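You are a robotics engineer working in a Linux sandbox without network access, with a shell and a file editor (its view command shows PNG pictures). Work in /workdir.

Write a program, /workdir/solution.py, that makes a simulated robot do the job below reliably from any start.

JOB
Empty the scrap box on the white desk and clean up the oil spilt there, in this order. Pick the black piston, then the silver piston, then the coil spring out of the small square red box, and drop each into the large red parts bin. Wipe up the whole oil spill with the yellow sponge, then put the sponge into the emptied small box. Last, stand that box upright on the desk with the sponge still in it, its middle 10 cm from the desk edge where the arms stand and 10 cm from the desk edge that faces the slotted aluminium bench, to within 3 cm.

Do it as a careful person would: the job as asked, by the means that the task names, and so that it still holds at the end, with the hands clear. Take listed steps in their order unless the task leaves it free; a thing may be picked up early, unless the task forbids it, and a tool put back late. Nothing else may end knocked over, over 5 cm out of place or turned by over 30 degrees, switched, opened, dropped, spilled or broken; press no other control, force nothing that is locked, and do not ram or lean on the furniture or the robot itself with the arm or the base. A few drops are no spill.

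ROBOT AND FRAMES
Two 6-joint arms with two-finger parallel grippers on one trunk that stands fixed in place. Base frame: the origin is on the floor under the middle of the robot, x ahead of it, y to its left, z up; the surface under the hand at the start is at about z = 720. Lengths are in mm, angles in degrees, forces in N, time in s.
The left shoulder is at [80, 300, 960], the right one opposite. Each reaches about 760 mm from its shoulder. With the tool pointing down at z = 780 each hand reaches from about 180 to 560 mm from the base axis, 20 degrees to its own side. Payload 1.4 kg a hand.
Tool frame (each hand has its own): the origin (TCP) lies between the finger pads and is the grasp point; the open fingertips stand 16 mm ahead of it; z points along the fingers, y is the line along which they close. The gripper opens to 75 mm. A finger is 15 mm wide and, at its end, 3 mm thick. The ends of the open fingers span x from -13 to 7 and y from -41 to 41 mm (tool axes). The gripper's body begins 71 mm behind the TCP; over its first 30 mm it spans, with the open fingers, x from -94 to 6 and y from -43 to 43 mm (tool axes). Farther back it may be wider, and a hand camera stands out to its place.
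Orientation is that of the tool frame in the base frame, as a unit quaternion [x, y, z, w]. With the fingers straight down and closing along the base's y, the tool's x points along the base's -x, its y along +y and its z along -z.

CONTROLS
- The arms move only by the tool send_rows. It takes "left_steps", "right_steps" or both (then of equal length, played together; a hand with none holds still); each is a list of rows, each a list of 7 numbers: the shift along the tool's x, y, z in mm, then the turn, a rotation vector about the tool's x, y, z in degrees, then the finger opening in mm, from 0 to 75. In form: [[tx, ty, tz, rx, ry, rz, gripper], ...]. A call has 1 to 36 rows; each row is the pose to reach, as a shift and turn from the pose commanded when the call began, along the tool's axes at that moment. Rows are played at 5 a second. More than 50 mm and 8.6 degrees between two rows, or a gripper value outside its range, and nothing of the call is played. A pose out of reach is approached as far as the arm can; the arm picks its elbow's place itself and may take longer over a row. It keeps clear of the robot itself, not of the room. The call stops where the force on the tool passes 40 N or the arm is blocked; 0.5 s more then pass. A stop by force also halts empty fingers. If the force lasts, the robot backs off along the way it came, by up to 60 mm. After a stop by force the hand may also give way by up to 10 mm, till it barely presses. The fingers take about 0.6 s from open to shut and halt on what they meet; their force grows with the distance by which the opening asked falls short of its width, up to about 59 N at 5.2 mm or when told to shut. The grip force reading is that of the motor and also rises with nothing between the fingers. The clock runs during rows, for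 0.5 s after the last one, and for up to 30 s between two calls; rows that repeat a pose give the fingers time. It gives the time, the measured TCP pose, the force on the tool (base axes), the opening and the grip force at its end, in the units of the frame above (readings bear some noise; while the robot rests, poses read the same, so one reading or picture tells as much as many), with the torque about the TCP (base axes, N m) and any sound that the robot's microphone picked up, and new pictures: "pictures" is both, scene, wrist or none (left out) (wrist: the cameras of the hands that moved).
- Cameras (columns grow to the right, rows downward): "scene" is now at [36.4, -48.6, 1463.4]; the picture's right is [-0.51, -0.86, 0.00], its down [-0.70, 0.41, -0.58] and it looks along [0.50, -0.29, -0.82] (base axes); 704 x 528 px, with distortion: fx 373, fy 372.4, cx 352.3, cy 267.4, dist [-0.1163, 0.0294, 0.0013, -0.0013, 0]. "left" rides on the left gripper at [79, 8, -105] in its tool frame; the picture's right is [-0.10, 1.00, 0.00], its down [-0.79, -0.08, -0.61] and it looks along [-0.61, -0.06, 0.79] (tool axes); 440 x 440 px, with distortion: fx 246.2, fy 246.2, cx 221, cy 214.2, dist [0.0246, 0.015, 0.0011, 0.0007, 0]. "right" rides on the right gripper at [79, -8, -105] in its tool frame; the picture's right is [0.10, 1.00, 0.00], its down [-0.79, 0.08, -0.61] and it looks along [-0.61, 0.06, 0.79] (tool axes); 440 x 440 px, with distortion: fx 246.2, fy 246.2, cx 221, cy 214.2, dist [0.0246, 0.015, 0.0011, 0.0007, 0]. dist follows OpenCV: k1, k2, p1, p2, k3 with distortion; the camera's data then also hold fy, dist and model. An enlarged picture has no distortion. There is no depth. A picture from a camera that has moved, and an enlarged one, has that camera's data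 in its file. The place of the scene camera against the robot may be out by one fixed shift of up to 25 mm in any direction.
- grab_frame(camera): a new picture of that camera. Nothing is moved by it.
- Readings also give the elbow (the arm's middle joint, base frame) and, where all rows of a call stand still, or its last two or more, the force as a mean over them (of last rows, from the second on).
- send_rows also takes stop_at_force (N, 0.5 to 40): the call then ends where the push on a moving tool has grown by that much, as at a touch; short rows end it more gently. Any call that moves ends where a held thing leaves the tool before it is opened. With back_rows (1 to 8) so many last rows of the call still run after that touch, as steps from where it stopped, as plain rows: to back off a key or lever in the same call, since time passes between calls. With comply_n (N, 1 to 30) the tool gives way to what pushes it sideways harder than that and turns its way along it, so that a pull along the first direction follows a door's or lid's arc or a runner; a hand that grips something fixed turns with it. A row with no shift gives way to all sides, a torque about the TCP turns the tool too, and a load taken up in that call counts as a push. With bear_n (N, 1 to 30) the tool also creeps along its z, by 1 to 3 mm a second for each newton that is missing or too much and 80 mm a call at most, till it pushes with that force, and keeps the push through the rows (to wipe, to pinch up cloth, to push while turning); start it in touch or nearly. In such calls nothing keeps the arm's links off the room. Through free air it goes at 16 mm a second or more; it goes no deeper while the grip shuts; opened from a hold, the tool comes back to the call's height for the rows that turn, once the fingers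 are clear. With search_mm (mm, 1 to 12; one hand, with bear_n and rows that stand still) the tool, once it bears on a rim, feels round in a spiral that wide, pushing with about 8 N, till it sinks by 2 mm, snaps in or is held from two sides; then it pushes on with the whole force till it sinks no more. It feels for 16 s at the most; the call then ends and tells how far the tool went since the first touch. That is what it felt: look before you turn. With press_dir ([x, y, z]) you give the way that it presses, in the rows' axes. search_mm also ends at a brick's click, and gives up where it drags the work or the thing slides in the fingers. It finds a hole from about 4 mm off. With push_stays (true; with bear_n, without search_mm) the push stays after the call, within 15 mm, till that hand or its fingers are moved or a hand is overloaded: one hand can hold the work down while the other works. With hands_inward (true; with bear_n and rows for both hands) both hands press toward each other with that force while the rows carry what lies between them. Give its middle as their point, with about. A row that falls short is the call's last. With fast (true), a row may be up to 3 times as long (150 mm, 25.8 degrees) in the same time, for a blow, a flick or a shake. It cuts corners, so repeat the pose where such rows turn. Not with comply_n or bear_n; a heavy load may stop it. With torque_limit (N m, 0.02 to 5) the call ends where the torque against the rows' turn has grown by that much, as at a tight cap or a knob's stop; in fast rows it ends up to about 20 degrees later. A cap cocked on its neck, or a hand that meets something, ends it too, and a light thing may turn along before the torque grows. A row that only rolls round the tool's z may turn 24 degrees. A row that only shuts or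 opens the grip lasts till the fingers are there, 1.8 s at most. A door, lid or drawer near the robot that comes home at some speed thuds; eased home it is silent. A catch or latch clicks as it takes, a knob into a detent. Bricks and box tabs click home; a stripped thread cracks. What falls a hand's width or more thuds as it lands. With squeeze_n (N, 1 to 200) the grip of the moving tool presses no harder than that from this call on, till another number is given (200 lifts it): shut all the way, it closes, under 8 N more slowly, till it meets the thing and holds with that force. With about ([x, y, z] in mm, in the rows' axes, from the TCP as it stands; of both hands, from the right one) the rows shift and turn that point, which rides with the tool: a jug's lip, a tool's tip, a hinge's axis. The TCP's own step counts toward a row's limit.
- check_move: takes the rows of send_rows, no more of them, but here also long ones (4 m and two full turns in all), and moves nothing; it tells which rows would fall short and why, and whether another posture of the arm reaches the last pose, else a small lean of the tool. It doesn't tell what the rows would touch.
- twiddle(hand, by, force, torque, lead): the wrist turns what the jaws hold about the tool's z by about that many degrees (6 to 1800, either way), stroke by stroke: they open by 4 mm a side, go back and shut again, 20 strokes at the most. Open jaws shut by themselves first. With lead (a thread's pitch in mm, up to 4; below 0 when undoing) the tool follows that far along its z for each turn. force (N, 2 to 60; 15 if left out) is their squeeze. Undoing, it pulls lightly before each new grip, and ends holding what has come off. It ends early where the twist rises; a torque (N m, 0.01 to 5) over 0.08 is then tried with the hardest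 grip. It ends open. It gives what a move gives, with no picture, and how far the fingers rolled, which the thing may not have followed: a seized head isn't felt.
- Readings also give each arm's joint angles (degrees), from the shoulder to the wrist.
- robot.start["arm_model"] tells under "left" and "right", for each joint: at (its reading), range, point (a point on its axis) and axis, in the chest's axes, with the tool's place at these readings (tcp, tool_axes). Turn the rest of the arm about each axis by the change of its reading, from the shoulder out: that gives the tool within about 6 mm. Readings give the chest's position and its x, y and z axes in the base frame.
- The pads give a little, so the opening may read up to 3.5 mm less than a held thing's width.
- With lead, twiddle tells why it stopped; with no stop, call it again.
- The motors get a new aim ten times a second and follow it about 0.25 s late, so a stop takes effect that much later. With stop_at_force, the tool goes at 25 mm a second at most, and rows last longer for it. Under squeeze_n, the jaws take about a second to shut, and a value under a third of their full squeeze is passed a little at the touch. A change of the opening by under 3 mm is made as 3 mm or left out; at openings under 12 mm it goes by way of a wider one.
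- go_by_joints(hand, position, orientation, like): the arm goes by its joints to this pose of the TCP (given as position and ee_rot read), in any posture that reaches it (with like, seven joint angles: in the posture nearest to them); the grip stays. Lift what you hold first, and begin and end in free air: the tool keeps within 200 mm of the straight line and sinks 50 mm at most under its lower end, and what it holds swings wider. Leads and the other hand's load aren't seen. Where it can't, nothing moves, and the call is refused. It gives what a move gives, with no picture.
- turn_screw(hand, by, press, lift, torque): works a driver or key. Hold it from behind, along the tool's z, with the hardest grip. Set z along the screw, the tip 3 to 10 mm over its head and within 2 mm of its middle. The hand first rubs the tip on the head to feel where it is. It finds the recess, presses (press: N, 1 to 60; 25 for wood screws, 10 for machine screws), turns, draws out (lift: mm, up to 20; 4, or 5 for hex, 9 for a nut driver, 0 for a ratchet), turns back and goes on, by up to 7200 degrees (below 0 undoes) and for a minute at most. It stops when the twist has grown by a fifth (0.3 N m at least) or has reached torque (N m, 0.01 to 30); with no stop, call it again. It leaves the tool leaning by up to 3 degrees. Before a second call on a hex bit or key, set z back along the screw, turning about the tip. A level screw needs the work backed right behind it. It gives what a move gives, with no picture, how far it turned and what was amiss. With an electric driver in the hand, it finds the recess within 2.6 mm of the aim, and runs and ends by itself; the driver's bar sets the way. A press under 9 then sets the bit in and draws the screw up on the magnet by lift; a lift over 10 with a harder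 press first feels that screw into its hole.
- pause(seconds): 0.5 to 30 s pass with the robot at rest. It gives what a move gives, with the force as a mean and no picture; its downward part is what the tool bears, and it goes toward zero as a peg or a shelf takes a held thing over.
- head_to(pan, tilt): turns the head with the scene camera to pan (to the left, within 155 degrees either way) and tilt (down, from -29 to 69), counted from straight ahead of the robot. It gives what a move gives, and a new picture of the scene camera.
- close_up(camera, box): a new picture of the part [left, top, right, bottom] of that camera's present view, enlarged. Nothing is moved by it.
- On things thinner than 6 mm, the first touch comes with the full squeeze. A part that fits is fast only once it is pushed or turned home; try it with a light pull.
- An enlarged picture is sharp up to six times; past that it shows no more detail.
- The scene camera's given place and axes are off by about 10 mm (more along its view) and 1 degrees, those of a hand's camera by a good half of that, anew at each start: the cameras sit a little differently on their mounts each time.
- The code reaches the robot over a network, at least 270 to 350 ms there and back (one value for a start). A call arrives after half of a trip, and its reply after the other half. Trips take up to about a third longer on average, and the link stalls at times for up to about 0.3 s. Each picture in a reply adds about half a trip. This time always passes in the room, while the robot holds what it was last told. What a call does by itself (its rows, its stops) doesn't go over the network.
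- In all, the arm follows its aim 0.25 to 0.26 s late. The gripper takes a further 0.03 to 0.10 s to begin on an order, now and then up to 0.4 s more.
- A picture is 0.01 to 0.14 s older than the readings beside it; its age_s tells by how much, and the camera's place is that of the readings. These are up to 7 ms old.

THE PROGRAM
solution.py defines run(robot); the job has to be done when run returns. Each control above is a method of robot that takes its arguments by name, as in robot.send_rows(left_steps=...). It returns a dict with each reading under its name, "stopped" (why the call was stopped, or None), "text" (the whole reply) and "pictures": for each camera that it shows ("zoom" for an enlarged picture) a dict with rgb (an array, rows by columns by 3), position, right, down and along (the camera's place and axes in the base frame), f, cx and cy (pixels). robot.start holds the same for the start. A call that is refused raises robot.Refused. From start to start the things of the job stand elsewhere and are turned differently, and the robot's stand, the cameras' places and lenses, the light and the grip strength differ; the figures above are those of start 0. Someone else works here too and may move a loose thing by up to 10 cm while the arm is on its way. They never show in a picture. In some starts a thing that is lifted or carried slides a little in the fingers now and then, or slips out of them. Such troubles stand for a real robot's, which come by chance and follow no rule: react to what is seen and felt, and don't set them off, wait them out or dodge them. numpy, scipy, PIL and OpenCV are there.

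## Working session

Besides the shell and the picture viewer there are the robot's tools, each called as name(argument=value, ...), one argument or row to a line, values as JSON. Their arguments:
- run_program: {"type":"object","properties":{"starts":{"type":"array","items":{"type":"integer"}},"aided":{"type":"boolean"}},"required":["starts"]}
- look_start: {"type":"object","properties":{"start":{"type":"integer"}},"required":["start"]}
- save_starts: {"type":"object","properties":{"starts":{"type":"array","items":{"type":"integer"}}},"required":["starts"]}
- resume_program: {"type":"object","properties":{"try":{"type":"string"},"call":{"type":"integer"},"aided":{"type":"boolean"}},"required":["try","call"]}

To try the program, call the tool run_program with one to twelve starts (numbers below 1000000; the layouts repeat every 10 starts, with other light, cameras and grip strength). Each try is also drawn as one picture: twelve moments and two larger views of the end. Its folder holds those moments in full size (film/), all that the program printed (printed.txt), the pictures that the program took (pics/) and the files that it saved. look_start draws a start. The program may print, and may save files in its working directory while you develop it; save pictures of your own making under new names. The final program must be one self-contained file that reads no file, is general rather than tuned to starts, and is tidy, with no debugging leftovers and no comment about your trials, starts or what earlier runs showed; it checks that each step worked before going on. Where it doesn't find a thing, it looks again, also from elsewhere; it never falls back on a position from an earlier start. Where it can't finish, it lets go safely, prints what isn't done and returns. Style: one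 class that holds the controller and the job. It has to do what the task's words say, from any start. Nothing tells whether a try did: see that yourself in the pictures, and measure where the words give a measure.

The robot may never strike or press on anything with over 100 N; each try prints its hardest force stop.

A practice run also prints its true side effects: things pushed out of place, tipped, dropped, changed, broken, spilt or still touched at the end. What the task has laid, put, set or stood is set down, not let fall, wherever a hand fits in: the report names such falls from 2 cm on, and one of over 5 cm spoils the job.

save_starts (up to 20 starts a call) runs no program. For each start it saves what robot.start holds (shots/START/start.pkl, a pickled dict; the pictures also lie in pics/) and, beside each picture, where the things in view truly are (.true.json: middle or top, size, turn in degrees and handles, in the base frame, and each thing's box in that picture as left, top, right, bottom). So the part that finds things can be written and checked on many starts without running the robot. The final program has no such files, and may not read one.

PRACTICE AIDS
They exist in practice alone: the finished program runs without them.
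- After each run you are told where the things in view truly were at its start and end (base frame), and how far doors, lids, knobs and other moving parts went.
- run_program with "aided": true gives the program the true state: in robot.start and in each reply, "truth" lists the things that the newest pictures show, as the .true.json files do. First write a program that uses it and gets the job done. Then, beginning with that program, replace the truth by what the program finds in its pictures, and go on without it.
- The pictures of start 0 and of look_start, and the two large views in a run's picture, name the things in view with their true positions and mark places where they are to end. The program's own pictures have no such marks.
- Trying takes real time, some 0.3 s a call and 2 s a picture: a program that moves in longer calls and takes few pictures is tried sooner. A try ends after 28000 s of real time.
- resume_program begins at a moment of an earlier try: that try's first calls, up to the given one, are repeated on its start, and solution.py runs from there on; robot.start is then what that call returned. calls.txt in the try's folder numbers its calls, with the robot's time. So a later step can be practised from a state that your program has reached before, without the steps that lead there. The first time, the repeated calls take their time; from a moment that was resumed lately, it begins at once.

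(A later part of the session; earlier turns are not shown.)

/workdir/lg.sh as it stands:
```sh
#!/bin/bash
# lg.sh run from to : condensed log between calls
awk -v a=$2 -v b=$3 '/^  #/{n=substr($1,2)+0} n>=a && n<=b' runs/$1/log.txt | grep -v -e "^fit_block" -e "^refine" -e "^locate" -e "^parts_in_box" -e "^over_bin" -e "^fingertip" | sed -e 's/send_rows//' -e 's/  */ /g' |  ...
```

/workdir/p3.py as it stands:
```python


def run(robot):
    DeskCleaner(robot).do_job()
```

View /workdir/tmp/m.png

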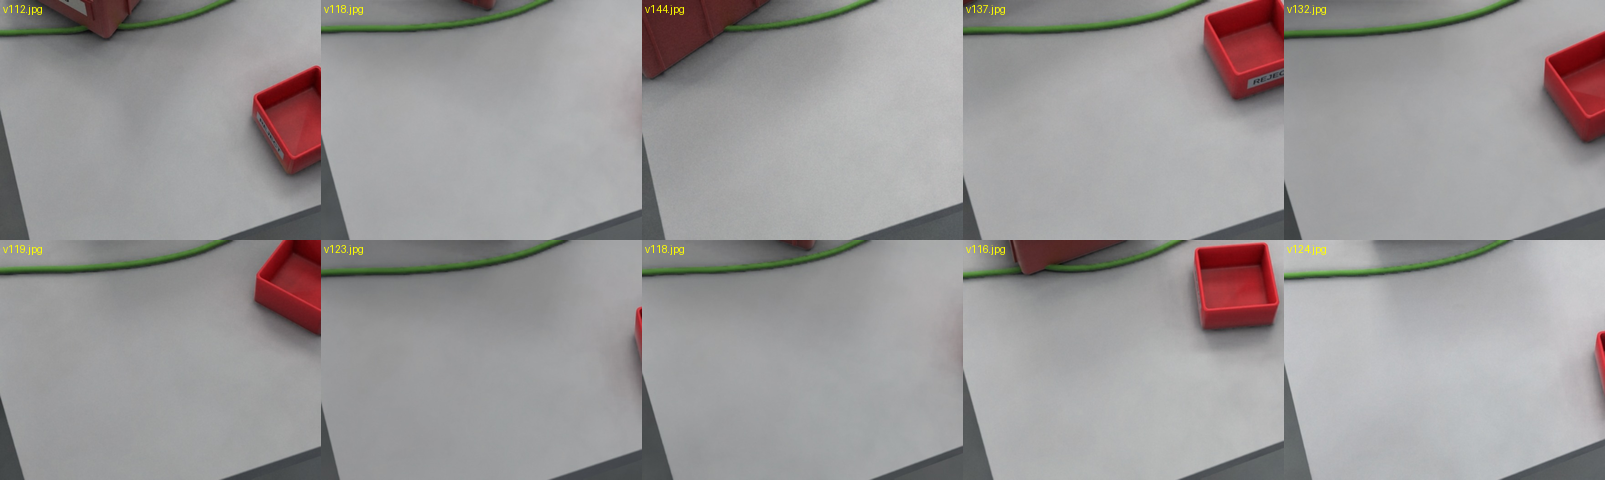

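```bash
cd /workdir && bash lg.sh 027_start151 62 82 200; bash lg.sh 027_start129 138 166 150 | grep -v "close_up\|see_box\|INHAND"
```

```text
 #62 close_up right [163, 97, 351, 285]
see_box True [ 319.5 -233.7 720. -11.4] rise 2.1 slant [-1.1 -1.9 -0. ]
match_part -> (coil spring, False, [ 300. -246.2 724. 0. ], 0.94, 0.91)
 #63 [7] t=150.0 p=[298.9, -240.0, 790.0] F=[1.5, 2.2, -1.7] w=22.5/0.0 
 move to [ 298.8 -239.4 792. -2.2 0. -14. ] err [ 0.1 -0.6 0.1 0.2 -0.1 0.1] True
 #64 [9] t=152.6 p=[297.4, -238.9, 758.5] F=[0.0, -1.1, 1.1] w=22.5/0.0 
 move to [ 298.8 -239.4 760.7 -2.2 0. -14. ] err [-1.4 0.5 -0.1 0.1 -0.1 -0.1] True
 #65 close_up right [144, 102, 362, 320]
see_box True [ 320. -233.6 720. -11.4] rise 2.6 slant [-1.1 -1.3 0. ]
match_part -> (coil spring, False, [ 300.5 -246.1 724. 0. ], 0.88, 0.79)
home_in([ 300.4 -242.1 744.2 -2.1 0. -14. ], [ 321.3 -232.3 720. -11.4], fn, ([ 0.2 4.1 47.8 0. 0. 0. ], [ 0.2 4.1 16.5 0. 0. 0. ])) -> [ 299.1 -243.4 744.2 -2.1 0. -14. ]
 #66 [9] t=156.0 p=[300.1, -242.8, 742.8] F=[-1.7, 1.1, 3.4] w=22.5/0.1 
 move to [ 299.1 -243.4 744.2 -2.1 0. -14. ] err [ 1. 0.6 1.2 -0.1 -0.1 0.1] True
 #67 [2] t=158.0 p=[300.2, -244.3, 741.2] F=[-0.2, 0.0, 1.4] w=0.0/6.1 
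 TRUTH coil spring [ 279. -242. 732. 0. 0.] 146.0
 TRUTH reject box [ 307. -236. 740. 76. 0.] 76.0
 #68 [2] t=159.4 p=[299.5, -247.4, 742.5] F=[1.0, -0.5, 3.6] w=22.5/0.2 
 TRUTH coil spring [ 278. -238. 732. 0. 0.] 147.0
 TRUTH reject box [ 306. -231. 740. 77. 0.] 77.0
take_hold(coil spring, [ 301.8 -244.8 724. 0. ], <(36, 3)>) -> False
 #69 [8] t=161.9 p=[299.8, -246.8, 759.0] F=[-0.5, 0.1, -2.4] w=23.0/0.1 
 move to [ 299.5 -247.4 762.1 -1.7 -0.2 -15. ] err [ 0.3 0.6 -0.5 0. 0. 0. ] True
 #70 close_up right [155, 97, 383, 325]
see_box True [ 304.2 -233.7 720. -12.3] rise 1.9 slant [-1.3 -1.6 0. ]
 #71 [10] t=165.4 p=[299.2, -246.9, 802.4] F=[0.6, -0.2, -2.2] w=23.0/0.1 
 move to [ 299.7 -246.8 805. -1.7 0.1 -15.1] err [-0.5 -0.1 -0.7 0.1 -0.1 -0.2] True
leave_box() -> None
pick_part((coil spring, False, [ 301.8 -244.8 724. 0. ], 0.89, 0.78), (), ([ 300.4 -242.1 744.2 -2.1 0. -14. ])) -> False
 #72 [12] t=168.8 p=[321.8, -220.5, 795.8] F=[-2.5, 0.2, 0.3] w=23.0/0.0 
 move to [ 322.2 -219.5 798.2 15.2 0. 0. ] err [-0.4 -1. -0.6 -0. -0.1 -0.2] True
look_at([ 304.2 -233.7 720. -12.3], 58, 0) -> True
 #73 close_up right [105, 0, 335, 230]
see_box True [ 306.3 -233.4 720. -12.5] rise 2.5 slant [-0.9 -1.8 -0. ]
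look_into_box(0) -> <view>
match_part -> (coil spring, False, [ 278.3 -240.4 724. 0. ], 0.90, 0.78)
rim() -> <(208, 3)>
plan_pinch((coil spring, False, [ 278.3 -240.4 724. 0. ], 0.90, 0.78), (), ([ 300.4 -242.1 744.2 -2.1 0. -14. ])) -> ([ 281.4 -238.5 744.2 -14.7 0. -14. ], 25.00)
 #74 [2] t=171.8 p=[322.3, -220.3, 795.9] F=[-2.2, -0.6, 0.3] w=26.0/0.0 
 #75 [15] t=175.7 p=[281.5, -234.5, 788.7] F=[-0.2, -1.3, 1.0] w=26.0/0.1 
 move to [ 282.4 -234.5 792. -14.7 0. -14. ] err [-0.9 0. -0.8 0.1 -0.1 0. ] True
 #76 close_up right [166, 107, 342, 283]
see_box True [ 304.1 -233.9 720. -12.3] rise 1.8 slant [-0.8 -1.9 -0. ]
match_part -> (coil spring, False, [ 278.1 -241.4 724. 0. ], 0.61, 0.37)
 #77 [9] t=179.0 p=[281.4, -234.9, 759.9] F=[0.3, -1.0, 1.3] w=26.0/0.0 
 move to [ 280.2 -235. 760.7 -14.5 0. -14. ] err [ 1.2 0.1 1. -0.2 0.1 0.1] True
 #78 close_up right [141, 109, 352, 320]
see_box True [ 304.1 -233.9 720. -12.6] rise 1.7 slant [-0.2 -1.7 -0. ]
match_part -> (coil spring, True, [ 303.1 -197.9 724. 77.1], 0.49, 0.20)
home_in([ 281.4 -238.5 744.2 -14.7 0. -14. ], [ 306.3 -233.4 720. -12.5], fn, ([ 1. 4. 47.8 0. 0. 0. ], [ 1. 4. 16.5 0. 0. 0. ])) -> [ 279.2 -239. 744.2 -14.8 0. -14. ]
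 #79 [9] t=182.4 p=[279.4, -239.4, 743.6] F=[0.5, 1.1, 4.2] w=26.0/0.0 
 move to [ 279.2 -239. 744.2 -14.8 0. -14. ] err [ 0.2 -0.4 1.2 -0.2 -0.1 0.1] True
 #80 [2] t=184.4 p=[279.2, -239.4, 742.2] F=[1.0, 1.7, 2.8] w=14.5/20.5 
 TRUTH coil spring [ 277. -239. 735. 0. 13.] 151.0
 TRUTH reject box [ 304. -237. 740. 78. 0.] 78.0
take_hold(coil spring, [ 278.3 -240.4 724. 0. ], <(36, 3)>) -> True
 #81 [8] t=186.8 p=[279.6, -239.5, 758.1] F=[-0.2, -0.3, -2.0] w=14.5/20.3 
 TRUTH coil spring [ 278. -239. 750. 0. 13.] 151.0
 INHAND coil spring [1.5 2. 7.9]
 move to [ 279.2 -239.4 760.9 -15.2 0.3 -13.7] err [ 0.4 -0.1 -1.1 -0. 0.2 0. ] True
 #82 close_up right [148, 110, 364, 326]
see_box True [ 302.7 -238.8 720. -10.7] rise 1.4 slant [-0.2 -1.4 -0. ]
home_in([ 308.2 -383.4 757.2 -41.2 16. 0. ], [ 335.4 -359.2 720. 48.8], fn, ([ 0. 0. 32. 0. 0. 0.], [0. 0. 8. 0. 0. 0.])) -> [ 307.4 -386.4 757.2 -41.
 #139 [8] t=336.6 p=[305.4, -386.2, 755.6] F=[-0.6, -1.1, 1.4] w=14.0/0.0 
 move to [ 307.4 -386.4 757.2 -41.5 16. 0. ] err [-2. 0.2 -1.6 0.2 -0.5 -0.4] True
 #140 [2] t=338.0 p=[305.8, -386.6, 755.5] F=[0.8, 0.3, 2.6] w=2.1/59.2 
take_hold(box, [ 334.7 -362.4 720. 48.5], <(24, 3)>) -> True
 #141 [8] t=340.4 p=[305.3, -386.6, 774.2] F=[0.4, 0.0, -3.4] w=2.1/58.5 
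 TRUTH sponge [ 331. -355. 753. 0. 0.] 
 TRUTH reject box [ 332. -357. 758. -42. 0.] -42.0
 move to [ 305.8 -386.6 773.5 -41.4 15.6 -0.3] err [-0.5 0. 0.7 -0. -0.1 -0.1] True
pick_box() -> True
plan_set_down([[ 366.3 -116.3]], [ 305.3 -386.6]) -> [ 335.9 -138.7 755.6 -44. 15.5 -0.4]
 #142 [18] t=344.9 p=[334.8, -140.6, 772.8] F=[-3.2, -2.6, 0.1] w=2.1/59.1 
 TRUTH sponge [ 364. -126. 750. 0. 0.] 
 TRUTH reject box [ 364. -128. 755. -44. 3.] -44.0
 move to [ 335.9 -138.7 773.6 -44. 15.5 -0.4] err [-1.1 -1.9 -0.8 0.1 -0.3 -0.5] True
 #143 [10] t=347.8 p=[343.4, -135.7, 757.7] F=[0.2, -0.8, 5.6] w=2.1/59.0 
 TRUTH sponge [ 373. -121. 737. 0. 0.] 
 TRUTH reject box [ 373. -123. 742. -45. 3.] -45.0
 move to [ 335.9 -138.7 751.6 -44. 15.5 -0.4] err [ 7.5 3. 6.1 -0.6 0.5 1.8] True
 #144 [2] t=349.6 p=[343.8, -135.6, 758.2] F=[1.5, 0.4, 1.1] w=14.1/0.1 
 TRUTH sponge [ 374. -121. 735. 0. 0.] 
 TRUTH reject box [ 374. -123. 740. -45. 0.] -45.0
 #145 [10] t=352.5 p=[343.6, -136.4, 805.0] F=[0.5, -0.1, -2.2] w=14.1/0.0 
 move to [ 343.8 -135.6 808.2 -44.5 16. 1.6] err [-0.2 -0.8 -3.2 -0. 0.1 -0.2] True
set_down([[ 366.3 -116.3]]) -> None
 #146 [17] t=356.7 p=[298.5, -419.1, 959.9] F=[-2.8, 1.6, -2.8] w=14.1/0.1 
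 move to [ 300. -420. 960. -25. 15. 0.] err [-1.5 0.9 -0.1 0.1 -0. -0.1] True
sponge_in_box(<view>) -> True
survey() -> <view>
sponge_in_box(<view>) -> True
 #148 [19] t=362.2 p=[401.7, -101.4, 801.0] F=[-0.7, -1.8, 1.3] w=14.1/0.1 
 move to [ 399.6 -101.3 798.3 28.7 0. 0. ] err [ 2.1 -0.1 2.7 -0.1 0.3 0.2] True
look_at([ 380. -124.7 720. 47.6], 58, 0) -> True
look_into_box() -> <view>
 #151 [2] t=364.9 p=[401.7, -101.2, 801.0] F=[-2.7, -1.9, 1.5] w=14.1/0.0 
 #152 [24] t=370.6 p=[394.2, -85.9, 786.4] F=[-2.8, -2.3, 0.8] w=14.1/0.1 
 move to [395. -83.4 789.2 -43.9 16. 0. ] err [-0.8 -2.5 -1.9 -0.1 -0. -0.7] True
 #153 [7] t=372.8 p=[395.9, -83.5, 787.9] F=[4.3, 2.0, -2.1] w=14.1/0.0 
 move to [395. -83.4 789.2 -43.9 16. 0. ] err [ 0.9 -0.1 -0.4 -0. 0.1 0.3] True
 #155 [8] t=375.9 p=[396.1, -82.8, 769.2] F=[0.0, -0.3, 1.8] w=14.1/0.1 
 move to [395.9 -84.3 765.2 -44. 16. 0. ] err [0.2 1.5 1.6 0.1 0.1 0.2] True
 #157 [7] t=378.8 p=[396.8, -84.6, 767.4] F=[0.0, 0.1, 1.9] w=14.1/0.0 
 move to [395.5 -84.6 765.2 -43.9 16. 0. ] err [ 1.3 -0. 0.6 -0.2 -0.1 0.2] True
home_in([395. -83.4 757.2 -43.9 16. 0. ], [ 373.2 -112.5 720. 46.1], fn, ([ 0. 0. 32. 0. 0. 0.], [0. 0. 8. 0. 0. 0.])) -> [395.5 -84.6 757.2 -43.9 16.
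 #158 [8] t=381.2 p=[395.6, -83.8, 760.3] F=[-0.2, -0.2, 1.5] w=14.1/0.1 
 move to [395.5 -84.6 757.2 -43.9 16. 0. ] err [0.1 0.8 1.5 0.3 0.1 0.1] True
 #159 [2] t=382.6 p=[395.1, -84.0, 759.5] F=[-0.8, -1.2, 3.0] w=2.1/59.0 
take_hold(box, [ 373.7 -113.7 720. 46.1], <(24, 3)>) -> True
 #160 [8] t=385.1 p=[393.6, -85.8, 773.8] F=[2.2, 1.0, -2.7] w=2.1/58.7 
 TRUTH sponge [ 372. -122. 749. 0. 0.] 
 TRUTH reject box [ 372. -124. 753. -44. 1.] -44.0
 move to [395.1 -84. 775.9 -43.6 16.2 0. ] err [-1.5 -1.8 -3.7 0.2 -0.1 -0.7] True
pick_box() -> True
plan_set_down([[ 352.6 -107.9]], [393.6 -85.8]) -> [373.6 -77.3 758.7 -41.7 16.1 0.1]
 #161 [8] t=387.6 p=[374.6, -77.6, 776.7] F=[3.3, 3.3, -0.9] w=2.1/58.7 
 TRUTH sponge [ 355. -115. 751. 0. 0.] 
 TRUTH reject box [ 355. -117. 756. -43. 0.] -43.0
 move to [373.6 -77.3 776.7 -41.7 16.1 0.1] err [ 1. -0.3 -1.6 -0.5 0.3 0.2] True
 #162 [10] t=390.4 p=[374.4, -76.4, 760.2] F=[0.1, -0.5, 3.5] w=2.1/59.1 
 TRUTH sponge [ 355. -115. 735. 0. 0.] 
 TRUTH reject box [ 355. -117. 740. -42. 0.] -42.0
 move to [373.6 -77.3 754.7 -41.7 16.1 0.1] err [ 0.8 0.9 3.9 -0.1 0.3 0.3] True
 #163 [2] t=391.9 p=[373.4, -77.1, 757.6] F=[0.1, -1.2, 2.0] w=14.1/0.1 
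 #164 [10] t=394.7 p=[373.8, -77.5, 805.3] F=[0.1, -0.5, -2.3] w=14.1/0.0 
 move to [373.4 -77.1 806. -41.7 16.2 0. ] err [ 0.4 -0.4 -2.3 0.2 -0.1 -0.1] True
set_down([[ 352.6 -107.9]]) -> None
 #165 [19] t=399.4 p=[297.0, -418.0, 958.8] F=[-2.3, 2.2, -2.0] w=14.1/0.1 
 move to [ 300. -420. 960. -25. 15. 0.] err [-3. 2. -2.8 -0. -0.1 0.1] True
sponge_in_box(<view>) -> True
survey() -> <view>
sponge_in_box(<view>) -> True
place_box() -> None
do_job() -> None
```

```bash
cd /workdir && ls && wc -l p1.py p2.py p3.py && cat p1.py
```

```text
__pycache__
dev.py
ed.py
errs.py
exp.py
exp_full.py
exp_slip.py
lg.sh
mont.py
oilpics.sh
p1.py
p2.py
p3.py
pics
probe.py
runs
shots
solution.py
start0
summ.py
tmp
tparts.py
tshots.py
vis.py
  456 p1.py
  912 p2.py
    4 p3.py
 1372 total
"""Empty the scrap box into the parts bin, wipe up the oil, pack the sponge into the box and stand it at the desk's corner.

The right arm does the work. The head camera tells where things are on the desk; the hand camera, calibrated on the
fingertips, guides the last centimetres. A hand pose is [x, y, z, yaw, pitch, lean] (all angles 0: fingers down,
closing along y); a thing's place is [x, y, z of its foot, yaw]. Lengths are in mm, angles in degrees.
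"""
from functools import partial
from itertools import product
from types import SimpleNamespace

import cv2
import numpy as np
from scipy import ndimage
from scipy.optimize import least_squares
from scipy.spatial.transform import Rotation

DESK, CLUTTER = 720.0, 22.0                                 # the desk's level, and the height of flat things on it
BOX, BIN, SPONGE = (75, 75, 40), (148, 232, 124), (65, 42, 22)
BOX_FLOOR, BOX_WALL = 4.0, 2.8
# The parts as cylinders along their axis: (from, to, radius).
PARTS = {"black piston": ((0, 5, 10), (5, 22, 4)), "silver piston": ((0, 5, 8), (5, 22, 4)), "coil spring": ((0, 16, 7.5),)}
WORK_AREA = ((180, 980), (-560, 170))                       # the right arm's side of the room, in x and y
HEAD = (-20, 57)                                            # pan and tilt that show this area
PARK = np.array([300, -420, 960, -25, 15, 0.0])             # out of the head camera's way
TIP = np.array([6.0, 1.15, 15.5])                           # the corner of a shut finger that the hand camera sees
PAD = np.array([-1.5, 0, 11.0])                             # where the fingers pinch a small thing
JOINT_LAG = np.array([0.16, 0.55, 0.32, 0.25, 0.22, 0.3])   # friction: how far each joint trails its command
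UP = np.array([0, 0, 1.0, 0, 0, 0])


# ---------------------------------------------------------------- geometry

def turn(rotvec):
    return Rotation.from_rotvec(rotvec, degrees=True).as_matrix()


def rotvec_of(matrix):
    return Rotation.from_matrix(matrix).as_rotvec(degrees=True)


def wrap(angle, period=360):
    return (angle + period / 2) % period - period / 2


def length(v):
    return np.linalg.norm(v, axis=-1)


def unit(v):
    return v / (length(v)[..., None] + 1e-9)


def axes_of(pose):
    angles = np.stack([pose[..., 3], pose[..., 5], 180 - pose[..., 4]], -1)
    return Rotation.from_euler("ZXY", angles, degrees=True).as_matrix()


def pose_of(position, axes):
    yaw, lean, nod = Rotation.from_matrix(axes).as_euler("ZXY", degrees=True)
    return np.r_[position, yaw, wrap(180 - nod), lean]


def poses_at(points, angles, in_tool):
    """The hand poses with these angles that bring a point of the tool to the given points."""
    poses = np.c_[np.zeros((len(angles), 3)), angles]
    poses[:, :3] = points - (axes_of(poses) @ np.asarray(in_tool, float)[..., None])[..., 0]
    return poses


def placed(points, place):
    return np.asarray(points) @ turn([0, 0, place[3]]).T + place[:3]


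def local(points, place):
    return (np.asarray(points) - place[:3]) @ turn([0, 0, place[3]])


def in_work_area(points):
    low, high = np.array(WORK_AREA).T
    return ((points[..., :2] > low) & (points[..., :2] < high)).all(-1)


def corners(size, grow=0.0, radius=4.0):
    """Corner points of an upright block with rounded edges."""
    a = np.radians([0, 45, 90])
    quarter = np.array(size[:2]) / 2 + grow - radius + radius * np.c_[np.cos(a), np.sin(a)]
    return np.array([[x * i, y * j, z] for (x, y), i, j, z in product(quarter, (1, -1), (1, -1), (0, size[2]))])


def walls(size, step, heights, inset=0.0):
    """Points on the four walls of an upright block."""
    a, b = np.array(size[:2]) / 2 - inset
    ring = [(x, s * b) for x in np.linspace(-a, a, int(2 * a / step) + 2) for s in (1, -1)]
    ring += [(s * a, y) for y in np.linspace(-b, b, int(2 * b / step) + 2) for s in (1, -1)]
    return np.array([(x, y, z) for x, y in ring for z in heights])


def part_rings(name, lying, count=2):
    """For each cylinder of a part, rings of points along it. A lying part points along x."""
    cylinders = PARTS[name]
    a = np.radians(np.arange(0, 360, 20))
    rings = np.array([[np.c_[r * np.cos(a), r * np.sin(a), np.full(len(a), z)] for z in np.linspace(z0, z1, count)]
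                      for z0, z1, r in cylinders])
    if lying:
        (_, _, thick), (z0, z1, thin) = cylinders[0], cylinders[-1]
        rings = (rings - [0, 0, z1 / 2]) @ turn([0, 90 + np.degrees(np.arctan2(thick - thin, z1 - z0)), 0]).T
        rings[..., 2] -= rings[..., 2].min()
    return rings


def finger_back(h):
    """The tool x of a finger's slanted edge, h behind its tip."""
    return np.interp(h, [0, 30, 40, 50, 57], [-4, -38, -52, -78, -98])


def finger_thickness(h):
    return np.interp(h, [0, 23, 62], [2.3, 7.5, 29])


def in_tool_axes(points, poses):
    return (points - poses[:, None, :3]) @ axes_of(poses)


def finger_gap(points, poses, opening, shutting=False):
    """For each pose, how far the fingers stay from the points, if need be while they shut."""
    x, y, z = np.moveaxis(in_tool_axes(points, poses), -1, 0)
    h, out = 16 - z, abs(y) - np.reshape(opening, (-1, 1)) / 2
    beyond = [x - 6.5, (finger_back(h) - x) * 0.6, -98 - x, (out - finger_thickness(h)) * 0.95, -h, h - 87]
    return np.max(beyond if shutting else [*beyond, -out], 0).min(1)


def body_gap(points, poses, load=None):
    """For each pose, how far the gripper's body, wrist, camera and load stay from the points and the desk."""
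    blocks = [((-98, -45, -101), (7, 45, -71)), ((-85, -40, -260), (-5, 40, -101)),
              ((-10, -18, -135), (70, 2, -105)), ((62, -30, -145), (112, 14, -92))]
    ends = np.array([c for low, high in blocks for c in product(*zip(low, high))])
    gaps = [(axes_of(poses)[:, 2] @ ends.T).min(1) + poses[:, 2] - DESK - CLUTTER]
    seen = in_tool_axes(points, poses)
    for low, high in blocks + ([] if load is None else [load]):
        gaps.append(np.maximum(low - seen, seen - high).max(-1).min(1))
    return np.min(gaps, 0)


# ---------------------------------------------------------------- pictures

def view_of(picture):
    axes = Rotation.from_matrix(np.array([picture[k] for k in ("right", "down", "along")]).T).as_matrix()
    return SimpleNamespace(rgb=cv2.GaussianBlur(picture["rgb"].astype(np.float32), (0, 0), 0.8), axes=axes, f=picture["f"],
                           eye=np.array(picture["position"], float), centre=np.array([picture["cx"], picture["cy"]]))


def project(view, points):
    seen = (np.asarray(points) - view.eye) @ view.axes
    return view.centre + view.f * seen[..., :2] / np.maximum(seen[..., 2:], 10.0)


def rays(view, pixels):
    xy = (np.asarray(pixels, float) - view.centre) / view.f
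    return np.concatenate([xy, np.ones_like(xy[..., :1])], -1) @ view.axes.T


def on_plane(view, pixels, z):
    way = rays(view, pixels)
    return view.eye + way * (z - view.eye[2]) / np.minimum(way[..., 2:], -1e-3)


def ground(view, z):
    """Where each pixel's ray meets the level z."""
    return on_plane(view, np.moveaxis(np.indices(view.rgb.shape[:2])[::-1], 0, -1), z)


def shows_work_area(view):
    return in_work_area(ground(view, DESK + BIN[2] / 2))


def points_of(view, mask, z, step=4.0):
    """What a mask covers on the level z, as points of a grid."""
    points = on_plane(view, np.argwhere(mask)[:, ::-1], z)
    return np.unique(np.round((points - [0, 0, z]) / step), axis=0) * step + [0, 0, z]


def pixels_per_mm(view, point):
    return view.f / max((point[:3] - view.eye) @ view.axes[:, 2], 50.0)


def sample(image, pixels):
    """The picture's values at a grid of pixels; NaN outside it."""
    pixels = np.clip(pixels, -9, 9999).astype(np.float32)
    return cv2.remap(image.astype(np.float32), pixels, None, cv2.INTER_LINEAR, borderValue=(np.nan,) * 3)


def level_grid(middle, half, step):
    """A level square of points; x grows with the row, y with the column."""
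    ticks = np.arange(-round(half / step), round(half / step) + 1) * step
    return np.stack(np.meshgrid(ticks, ticks, [0.0], indexing="ij"), -1)[:, :, 0] + middle[:3]


def silhouette(view, points):
    mask = np.zeros(view.rgb.shape[:2], np.uint8)
    cv2.fillConvexPoly(mask, cv2.convexHull(project(view, points).round().astype(np.int32)), 1)
    return mask > 0


def white_balance(rgb):
    """The gains that make the bright, plain surfaces of a picture grey."""
    rgb = rgb[rgb.max(-1) <= max(np.median(rgb), 248)]      # overexposed pixels don't show the cast
    light = rgb.min(-1)
    low, high = np.percentile(light, [75, 95])
    grey = rgb[(light >= low) & (light <= high)].mean(0)
    return grey.mean() / grey


def redness(rgb):
    rest = rgb[..., 1:].max(-1)
    return (rgb[..., 0] - rest) / (rgb[..., 0] + rest + 10)


def yellowness(rgb):
    both = rgb[..., :2].min(-1)
    return (both - rgb[..., 2]) / (both + rgb[..., 2] + 10)


def is_red(rgb):
    return ndimage.binary_opening(redness(rgb) > 0.17)


def is_yellow(rgb):
    return ndimage.binary_opening((yellowness(rgb) > 0.3) & (rgb[..., 0] > 0.85 * rgb[..., 1]), iterations=2)


def is_coloured(rgb):
    return (redness(rgb) > 0.12) | (yellowness(rgb) > 0.2) | (redness(rgb[..., [1, 0, 2]]) > 0.07)


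def grown(mask, pixels):
    return ndimage.maximum_filter(mask, 2 * int(pixels) + 1)


def largest(mask):
    labels, count = ndimage.label(mask)
    return labels == 1 + np.argmax(np.bincount(labels.ravel())[1:]) if count else mask


def outline_points(mask, shade):
    """Sub-pixel points of a mask's outline, where it borders on the bright desk."""
    points, light = [np.zeros((0, 2))], np.percentile(shade, 80)
    steps = np.arange(-4, 4.1, 0.5)
    for contour in cv2.findContours(mask.astype(np.uint8), cv2.RETR_EXTERNAL, cv2.CHAIN_APPROX_NONE)[0]:
        if len(contour) < 40:
            continue
        line = ndimage.gaussian_filter1d(contour[:, 0].astype(float), 2, axis=0, mode="wrap")
        out = unit(np.roll(line, -3, 0) - np.roll(line, 3, 0))[::2, ::-1] * [-1, 1]
        across = sample(shade, line[::2, None] + steps[:, None] * out[:, None])
        inner, outer = across[:, :3].mean(1), across[:, -3:].mean(1)
        clear = np.isfinite(across).all(1) & (outer > inner + 10) & (outer > 0.45 * light)
        inside = ((outer[clear, None] - across[clear]) / (outer - inner)[clear, None]).clip(0, 1)
        points.append(line[::2][clear] + out[clear] * (inside.sum(1) * 0.5 - 4.25)[:, None])
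    return np.concatenate(points)


def outside_by(shape, pixels):
    """How far each pixel lies outside the convex hull of the shape's pixels."""
    hull = shape[cv2.convexHull(shape.astype(np.float32), returnPoints=False)[:, 0]]
    out = unit(np.roll(hull, -1, 0) - hull)[:, ::-1] * [1, -1]
    return (pixels @ out.T - (hull * out).sum(1)).max(1)


def fit_block(view, mask, size, guess=None, rise=0.0):
    """The place of a block on the desk whose outline fits the mask, or None. rise: how unsure the desk's height is."""
    edge = outline_points(mask, view.rgb[..., 2])
    if len(edge) < 25:
        return None
    shape = corners(size)
    middle = on_plane(view, np.argwhere(mask).mean(0)[::-1], DESK + size[2] / 2)
    slack = max(pixels_per_mm(view, middle) * max(size) / 85, 0.9)
    edge = edge[(outside_by(edge, edge) > -3 * slack) | (np.arange(len(edge)) % 4 == 0)]   # notches count for less
    starts = [[*middle[:2], 0, yaw] for yaw in range(0, 90 if size[0] == size[1] else 180, 30)]

    def place_of(fit):
        return fit * [1, 1, rise, 1] + [0, 0, DESK, 0]

    def misfit(fit):
        return np.r_[outside_by(project(view, placed(shape, place_of(fit))), edge) / slack, np.full(25, fit[2] / 5)]

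    fits = [least_squares(misfit, start, loss="soft_l1", max_nfev=25).x for start in starts]
    fits += [] if guess is None else [guess * [1, 1, 0, 1]]
    best = min((least_squares(misfit, fit, loss="cauchy", max_nfev=25) for fit in fits), key=lambda fit: fit.cost)
    filled = mask[silhouette(view, placed(shape, place_of(best.x)))]
    if (abs(best.fun[:len(edge)]) < 2.5).mean() < 0.45 or filled.sum() < 0.25 * filled.size + 1:
        return None
    return place_of(best.x)


def box_edges(eye):
    """Points on the small box's clearly seen edges, each with the edge's way and the way in which the red fades."""
    rows, bead = [], BOX_WALL / 2
    for out in np.array([[1.0, 0, 0], [0, 1, 0], [-1, 0, 0], [0, -1, 0]]):
        along = np.cross([0, 0, 1], out)
        rim = out * (BOX[0] / 2 - bead) + [0, 0, BOX[2] - bead]
        side = unit(np.cross(along, eye - rim))
        wall_seen = eye @ out - BOX[0] / 2 > 0.15 * length(eye)
        lines = [(rim - bead * side, -out), (out * BOX[0] / 2 + [0, 0, 0.3] if wall_seen else rim + bead * side, out)]
        rows += [(point + s * along, along, fade) for point, fade in lines for s in np.linspace(-30, 30, 16)]
    return np.array(rows).transpose(1, 0, 2)


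def refine_box(view, place):
    """Snap the box's edges to the picture: its foot's middle, its axes, and the share of the edges that was found."""
    red = view.rgb[..., 0] - view.rgb[..., 1]
    scale, upright = pixels_per_mm(view, place), turn([0, 0, place[3]])
    fit = np.r_[place[:3], 0, 0, 0]

    def pixels(points, fit):
        return project(view, points @ (turn(fit[3:]) @ upright).T + fit[:3])

    def miss(fit):
        return ((pixels(points, fit) - found) * normal).sum(1) / scale

    def cost(fit):
        off = miss(fit)
        return np.r_[weight * np.sign(off) * np.sqrt(np.log1p((off / 0.4) ** 2)), fit[3:5] / 1.5, (fit[2] - DESK) / 10]

    for reach in (3.0, 2.0, 1.2, 1.2):
        points, along, fade = box_edges((view.eye - fit[:3]) @ turn(fit[3:]) @ upright)
        at = pixels(points, fit)
        normal = unit(pixels(points + along, fit) - at)[:, ::-1] * [1, -1]
        normal *= np.sign(((pixels(points + fade, fit) - at) * normal).sum(1))[:, None]
        steps = np.arange(-reach * scale - 2, reach * scale + 2, 0.25)
        line = at[:, None] + steps[:, None] * normal[:, None]
        fall = np.nan_to_num(sample(red, line - normal[:, None]) - sample(red, line + normal[:, None]))
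        peak, height = fall.argmax(1), fall.max(1)
        weight = (height / (0.4 * np.percentile(height, 85) + 1)).clip(0, 1) * (peak > 0) * (peak < len(steps) - 1)
        found = at + steps[peak, None] * normal
        fit = least_squares(cost, fit).x
    return fit[:3], turn(fit[3:]) @ upright, ((abs(miss(fit)) < 0.6) & (weight > 0.3)).mean()


def find_desk_edge(view, inside, heading):
    """The first long, straight step down in brightness from a point on the desk: (outward normal, offset) or None."""
    grey = np.maximum(redness(view.rgb), yellowness(view.rgb)) < 0.04
    shade = np.where(grey, np.log(view.rgb.mean(-1) + 5), np.nan)
    out, along, angles = np.arange(0, 600.0), np.arange(-90, 90.0, 3), heading + np.arange(-15, 15.1, 0.5)
    steps = []
    for angle in angles:
        grid = placed(np.stack(np.meshgrid(out, along, [0.0], indexing="ij"), -1)[:, :, 0], [*inside[:2], DESK, angle])
        strip = sample(shade, project(view, grid))
        steps.append(np.percentile(np.nan_to_num(strip[:-4] - strip[4:]), 25, axis=1))
    steps = np.array(steps)
    strong = np.flatnonzero(steps.max(0) > 0.04)
    if not len(strong):
        return None
    near = steps[:, strong[0]:strong[0] + 12]
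    i, j = np.unravel_index(near.argmax(), near.shape)
    normal = turn([0, 0, angles[i]])[:2, 0]
    return normal, normal @ inside[:2] + out[strong[0] + j] + 2


def without_details(image, size):
    """The picture without its bright details that are under this many pixels wide."""
    shape = cv2.MORPH_ELLIPSE if size < 25 else cv2.MORPH_RECT
    return cv2.morphologyEx(image.astype(np.float32), cv2.MORPH_OPEN, cv2.getStructuringElement(shape, (int(size) | 1,) * 2))


def darkness(view, size):
    """How much darker each pixel is than its surroundings of this many pixels."""
    shade = -np.log(view.rgb.mean(-1) + 5)
    return shade - without_details(shade, size)


def oil_stains(view, desk):
    """Which of the desk's pixels are tinted and darkened by oil, and which are hidden by other things."""
    tint, light = yellowness(view.rgb), view.rgb.mean(-1)
    scale = pixels_per_mm(view, on_plane(view, view.centre, DESK))
    things = is_coloured(view.rgb) | (light < 0.45 * np.percentile(light[desk], 75))
    hidden = grown(things, 1 + 5 * scale)
    stained = (tint > np.median(tint[desk & ~things]) + 0.025) & (darkness(view, 130 * scale) > 0.07)
    return ndimage.binary_opening(stained & desk & ~hidden), hidden


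def likeness(view, name, visible, scale, in_box):
    """How much each pixel looks like the part, and not like the inside of the red box or the desk."""
    red, green = view.rgb[..., 0], view.rgb[..., 1]
    if name == "coil spring":
        wires = [-without_details(-shade, 3 * scale) - without_details(shade, 3 * scale) for shade in np.log([red + 30, green + 30])]
        return (5 * (np.max(wires, 0) - 2 * np.median(wires))).clip(0, 1)
    if not in_box:
        return (darkness(view, 36 * scale) - 0.5).clip(0, 1)
    level = np.percentile(red[visible], 75)
    if name == "black piston":
        return (2 - (red - green) / (0.11 * level)).clip(0, 1) * (red < 0.55 * level)
    green = np.where(visible, green, 255)
    return (2 * (without_details(green, 1.8 * scale) - without_details(green, 24 * scale)) / level - 0.2).clip(0, 1)


def edge_field(image, faint):
    """At each pixel a vector at twice the angle of the edge there; it is short where the edge is faint."""
    dx, dy = np.nan_to_num(np.gradient(np.atleast_3d(image), axis=(0, 1)))
    doubled = ((dx + 1j * dy) ** 2).mean(-1)
    return (np.dstack([doubled.real, doubled.imag]) / (abs(doubled) + faint ** 2)[..., None]).astype(np.float32)


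def part_template(view, name, lying, place, half, step):
    """How a part looks from the camera, drawn on the level on which it stands."""
    side = 2 * round(half / step) + 1
    canvas = np.zeros((side, side), np.float32)

    def drawn(points):
        flat = on_plane(view, project(view, placed(points.reshape(-1, 3), place)), place[2]) - place[:3]
        return ((flat[:, 1::-1] / step + side // 2) * 16).round().astype(np.int32)

    if name == "coil spring":
        rings = part_rings(name, lying, 16)[0]
        cv2.polylines(canvas, [drawn(ring) for ring in rings * 0.93 + rings.mean((0, 1)) * 0.07], True, 1.0, 2, shift=4)
    else:
        mirrors = name == "silver piston" and not lying     # its upright sides take the colour of the ground
        for rings in part_rings(name, lying):
            cv2.fillConvexPoly(canvas, cv2.convexHull(drawn(rings)), 0.35 if mirrors else 1.0, shift=4)
            cv2.fillConvexPoly(canvas, cv2.convexHull(drawn(rings[-1])), 1.0, shift=4)
    return cv2.GaussianBlur(canvas, (0, 0), 0.5 / step)


def match_part(view, name, visible, middle, reach, in_box):
    """The part's best match within reach of the middle. Bare metal on the desk is matched by its edges."""
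    step, half, by_edges = 0.5, 36, name == "silver piston" and not in_box
    grid = level_grid(middle, reach + half, step)
    at = project(view, grid)
    seen = (sample(visible, at) > 0.99).astype(np.float32)
    shades = np.where(visible[..., None], np.log(view.rgb + 30), np.nan)
    if by_edges:
        image = edge_field(sample(shades, at), 0.02)
    else:
        image = np.nan_to_num(sample(likeness(view, name, visible, pixels_per_mm(view, middle), in_box), at)) * seen
    image = np.atleast_3d(cv2.GaussianBlur(image, (0, 0), 0.8))
    margin = round(half / step)
    grid = grid[margin:-margin, margin:-margin]

    def match(lying, place):
        template = part_template(view, name, lying, place, half, step)
        window = ndimage.binary_fill_holes(ndimage.binary_dilation(template > 0.1, iterations=6)).astype(np.float32)
        template = edge_field(template, 0.2) if by_edges else template[..., None]
        weight = length(template) ** 2
        both, own, power = (cv2.matchTemplate(a, b, cv2.TM_CCORR)
                            for a, b in ((image, template), (seen, weight), (length(image) ** 2, window)))
        own = np.maximum(own, 0.6 * weight.sum())
        score = both / np.sqrt(own * (power + 0.05 * weight.sum())) * (2 if by_edges else 1)
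        i, j = np.unravel_index(score.argmax(), score.shape)
        return SimpleNamespace(name=name, lying=lying, place=np.r_[grid[i, j], place[3]], score=score[i, j], strength=(both / own)[i, j])

    upright = match(False, match(False, np.r_[middle[:3], 0]).place)
    if name == "coil spring":                               # lying, its coils show as parallel lines
        lines = edge_field(sample(shades, project(view, level_grid(upright.place + [0, 0, 8, 0], 10, 0.25))), 1.0)
        x, y = lines.sum((0, 1)) / (length(lines).sum() + 1e-9)
        return match(True, np.r_[upright.place[:3], np.degrees(np.arctan2(y, x)) / 2]) if np.hypot(x, y) > 0.43 else upright
    lying = max((match(True, np.r_[middle[:3], yaw]) for yaw in range(0, 360, 20)), key=lambda part: part.score)
    lying = max((match(True, lying.place + [0, 0, 0, d]) for d in (-10, -5, 0, 5, 10)), key=lambda part: part.score)
    return lying if lying.score > upright.score + 0.03 else upright
```

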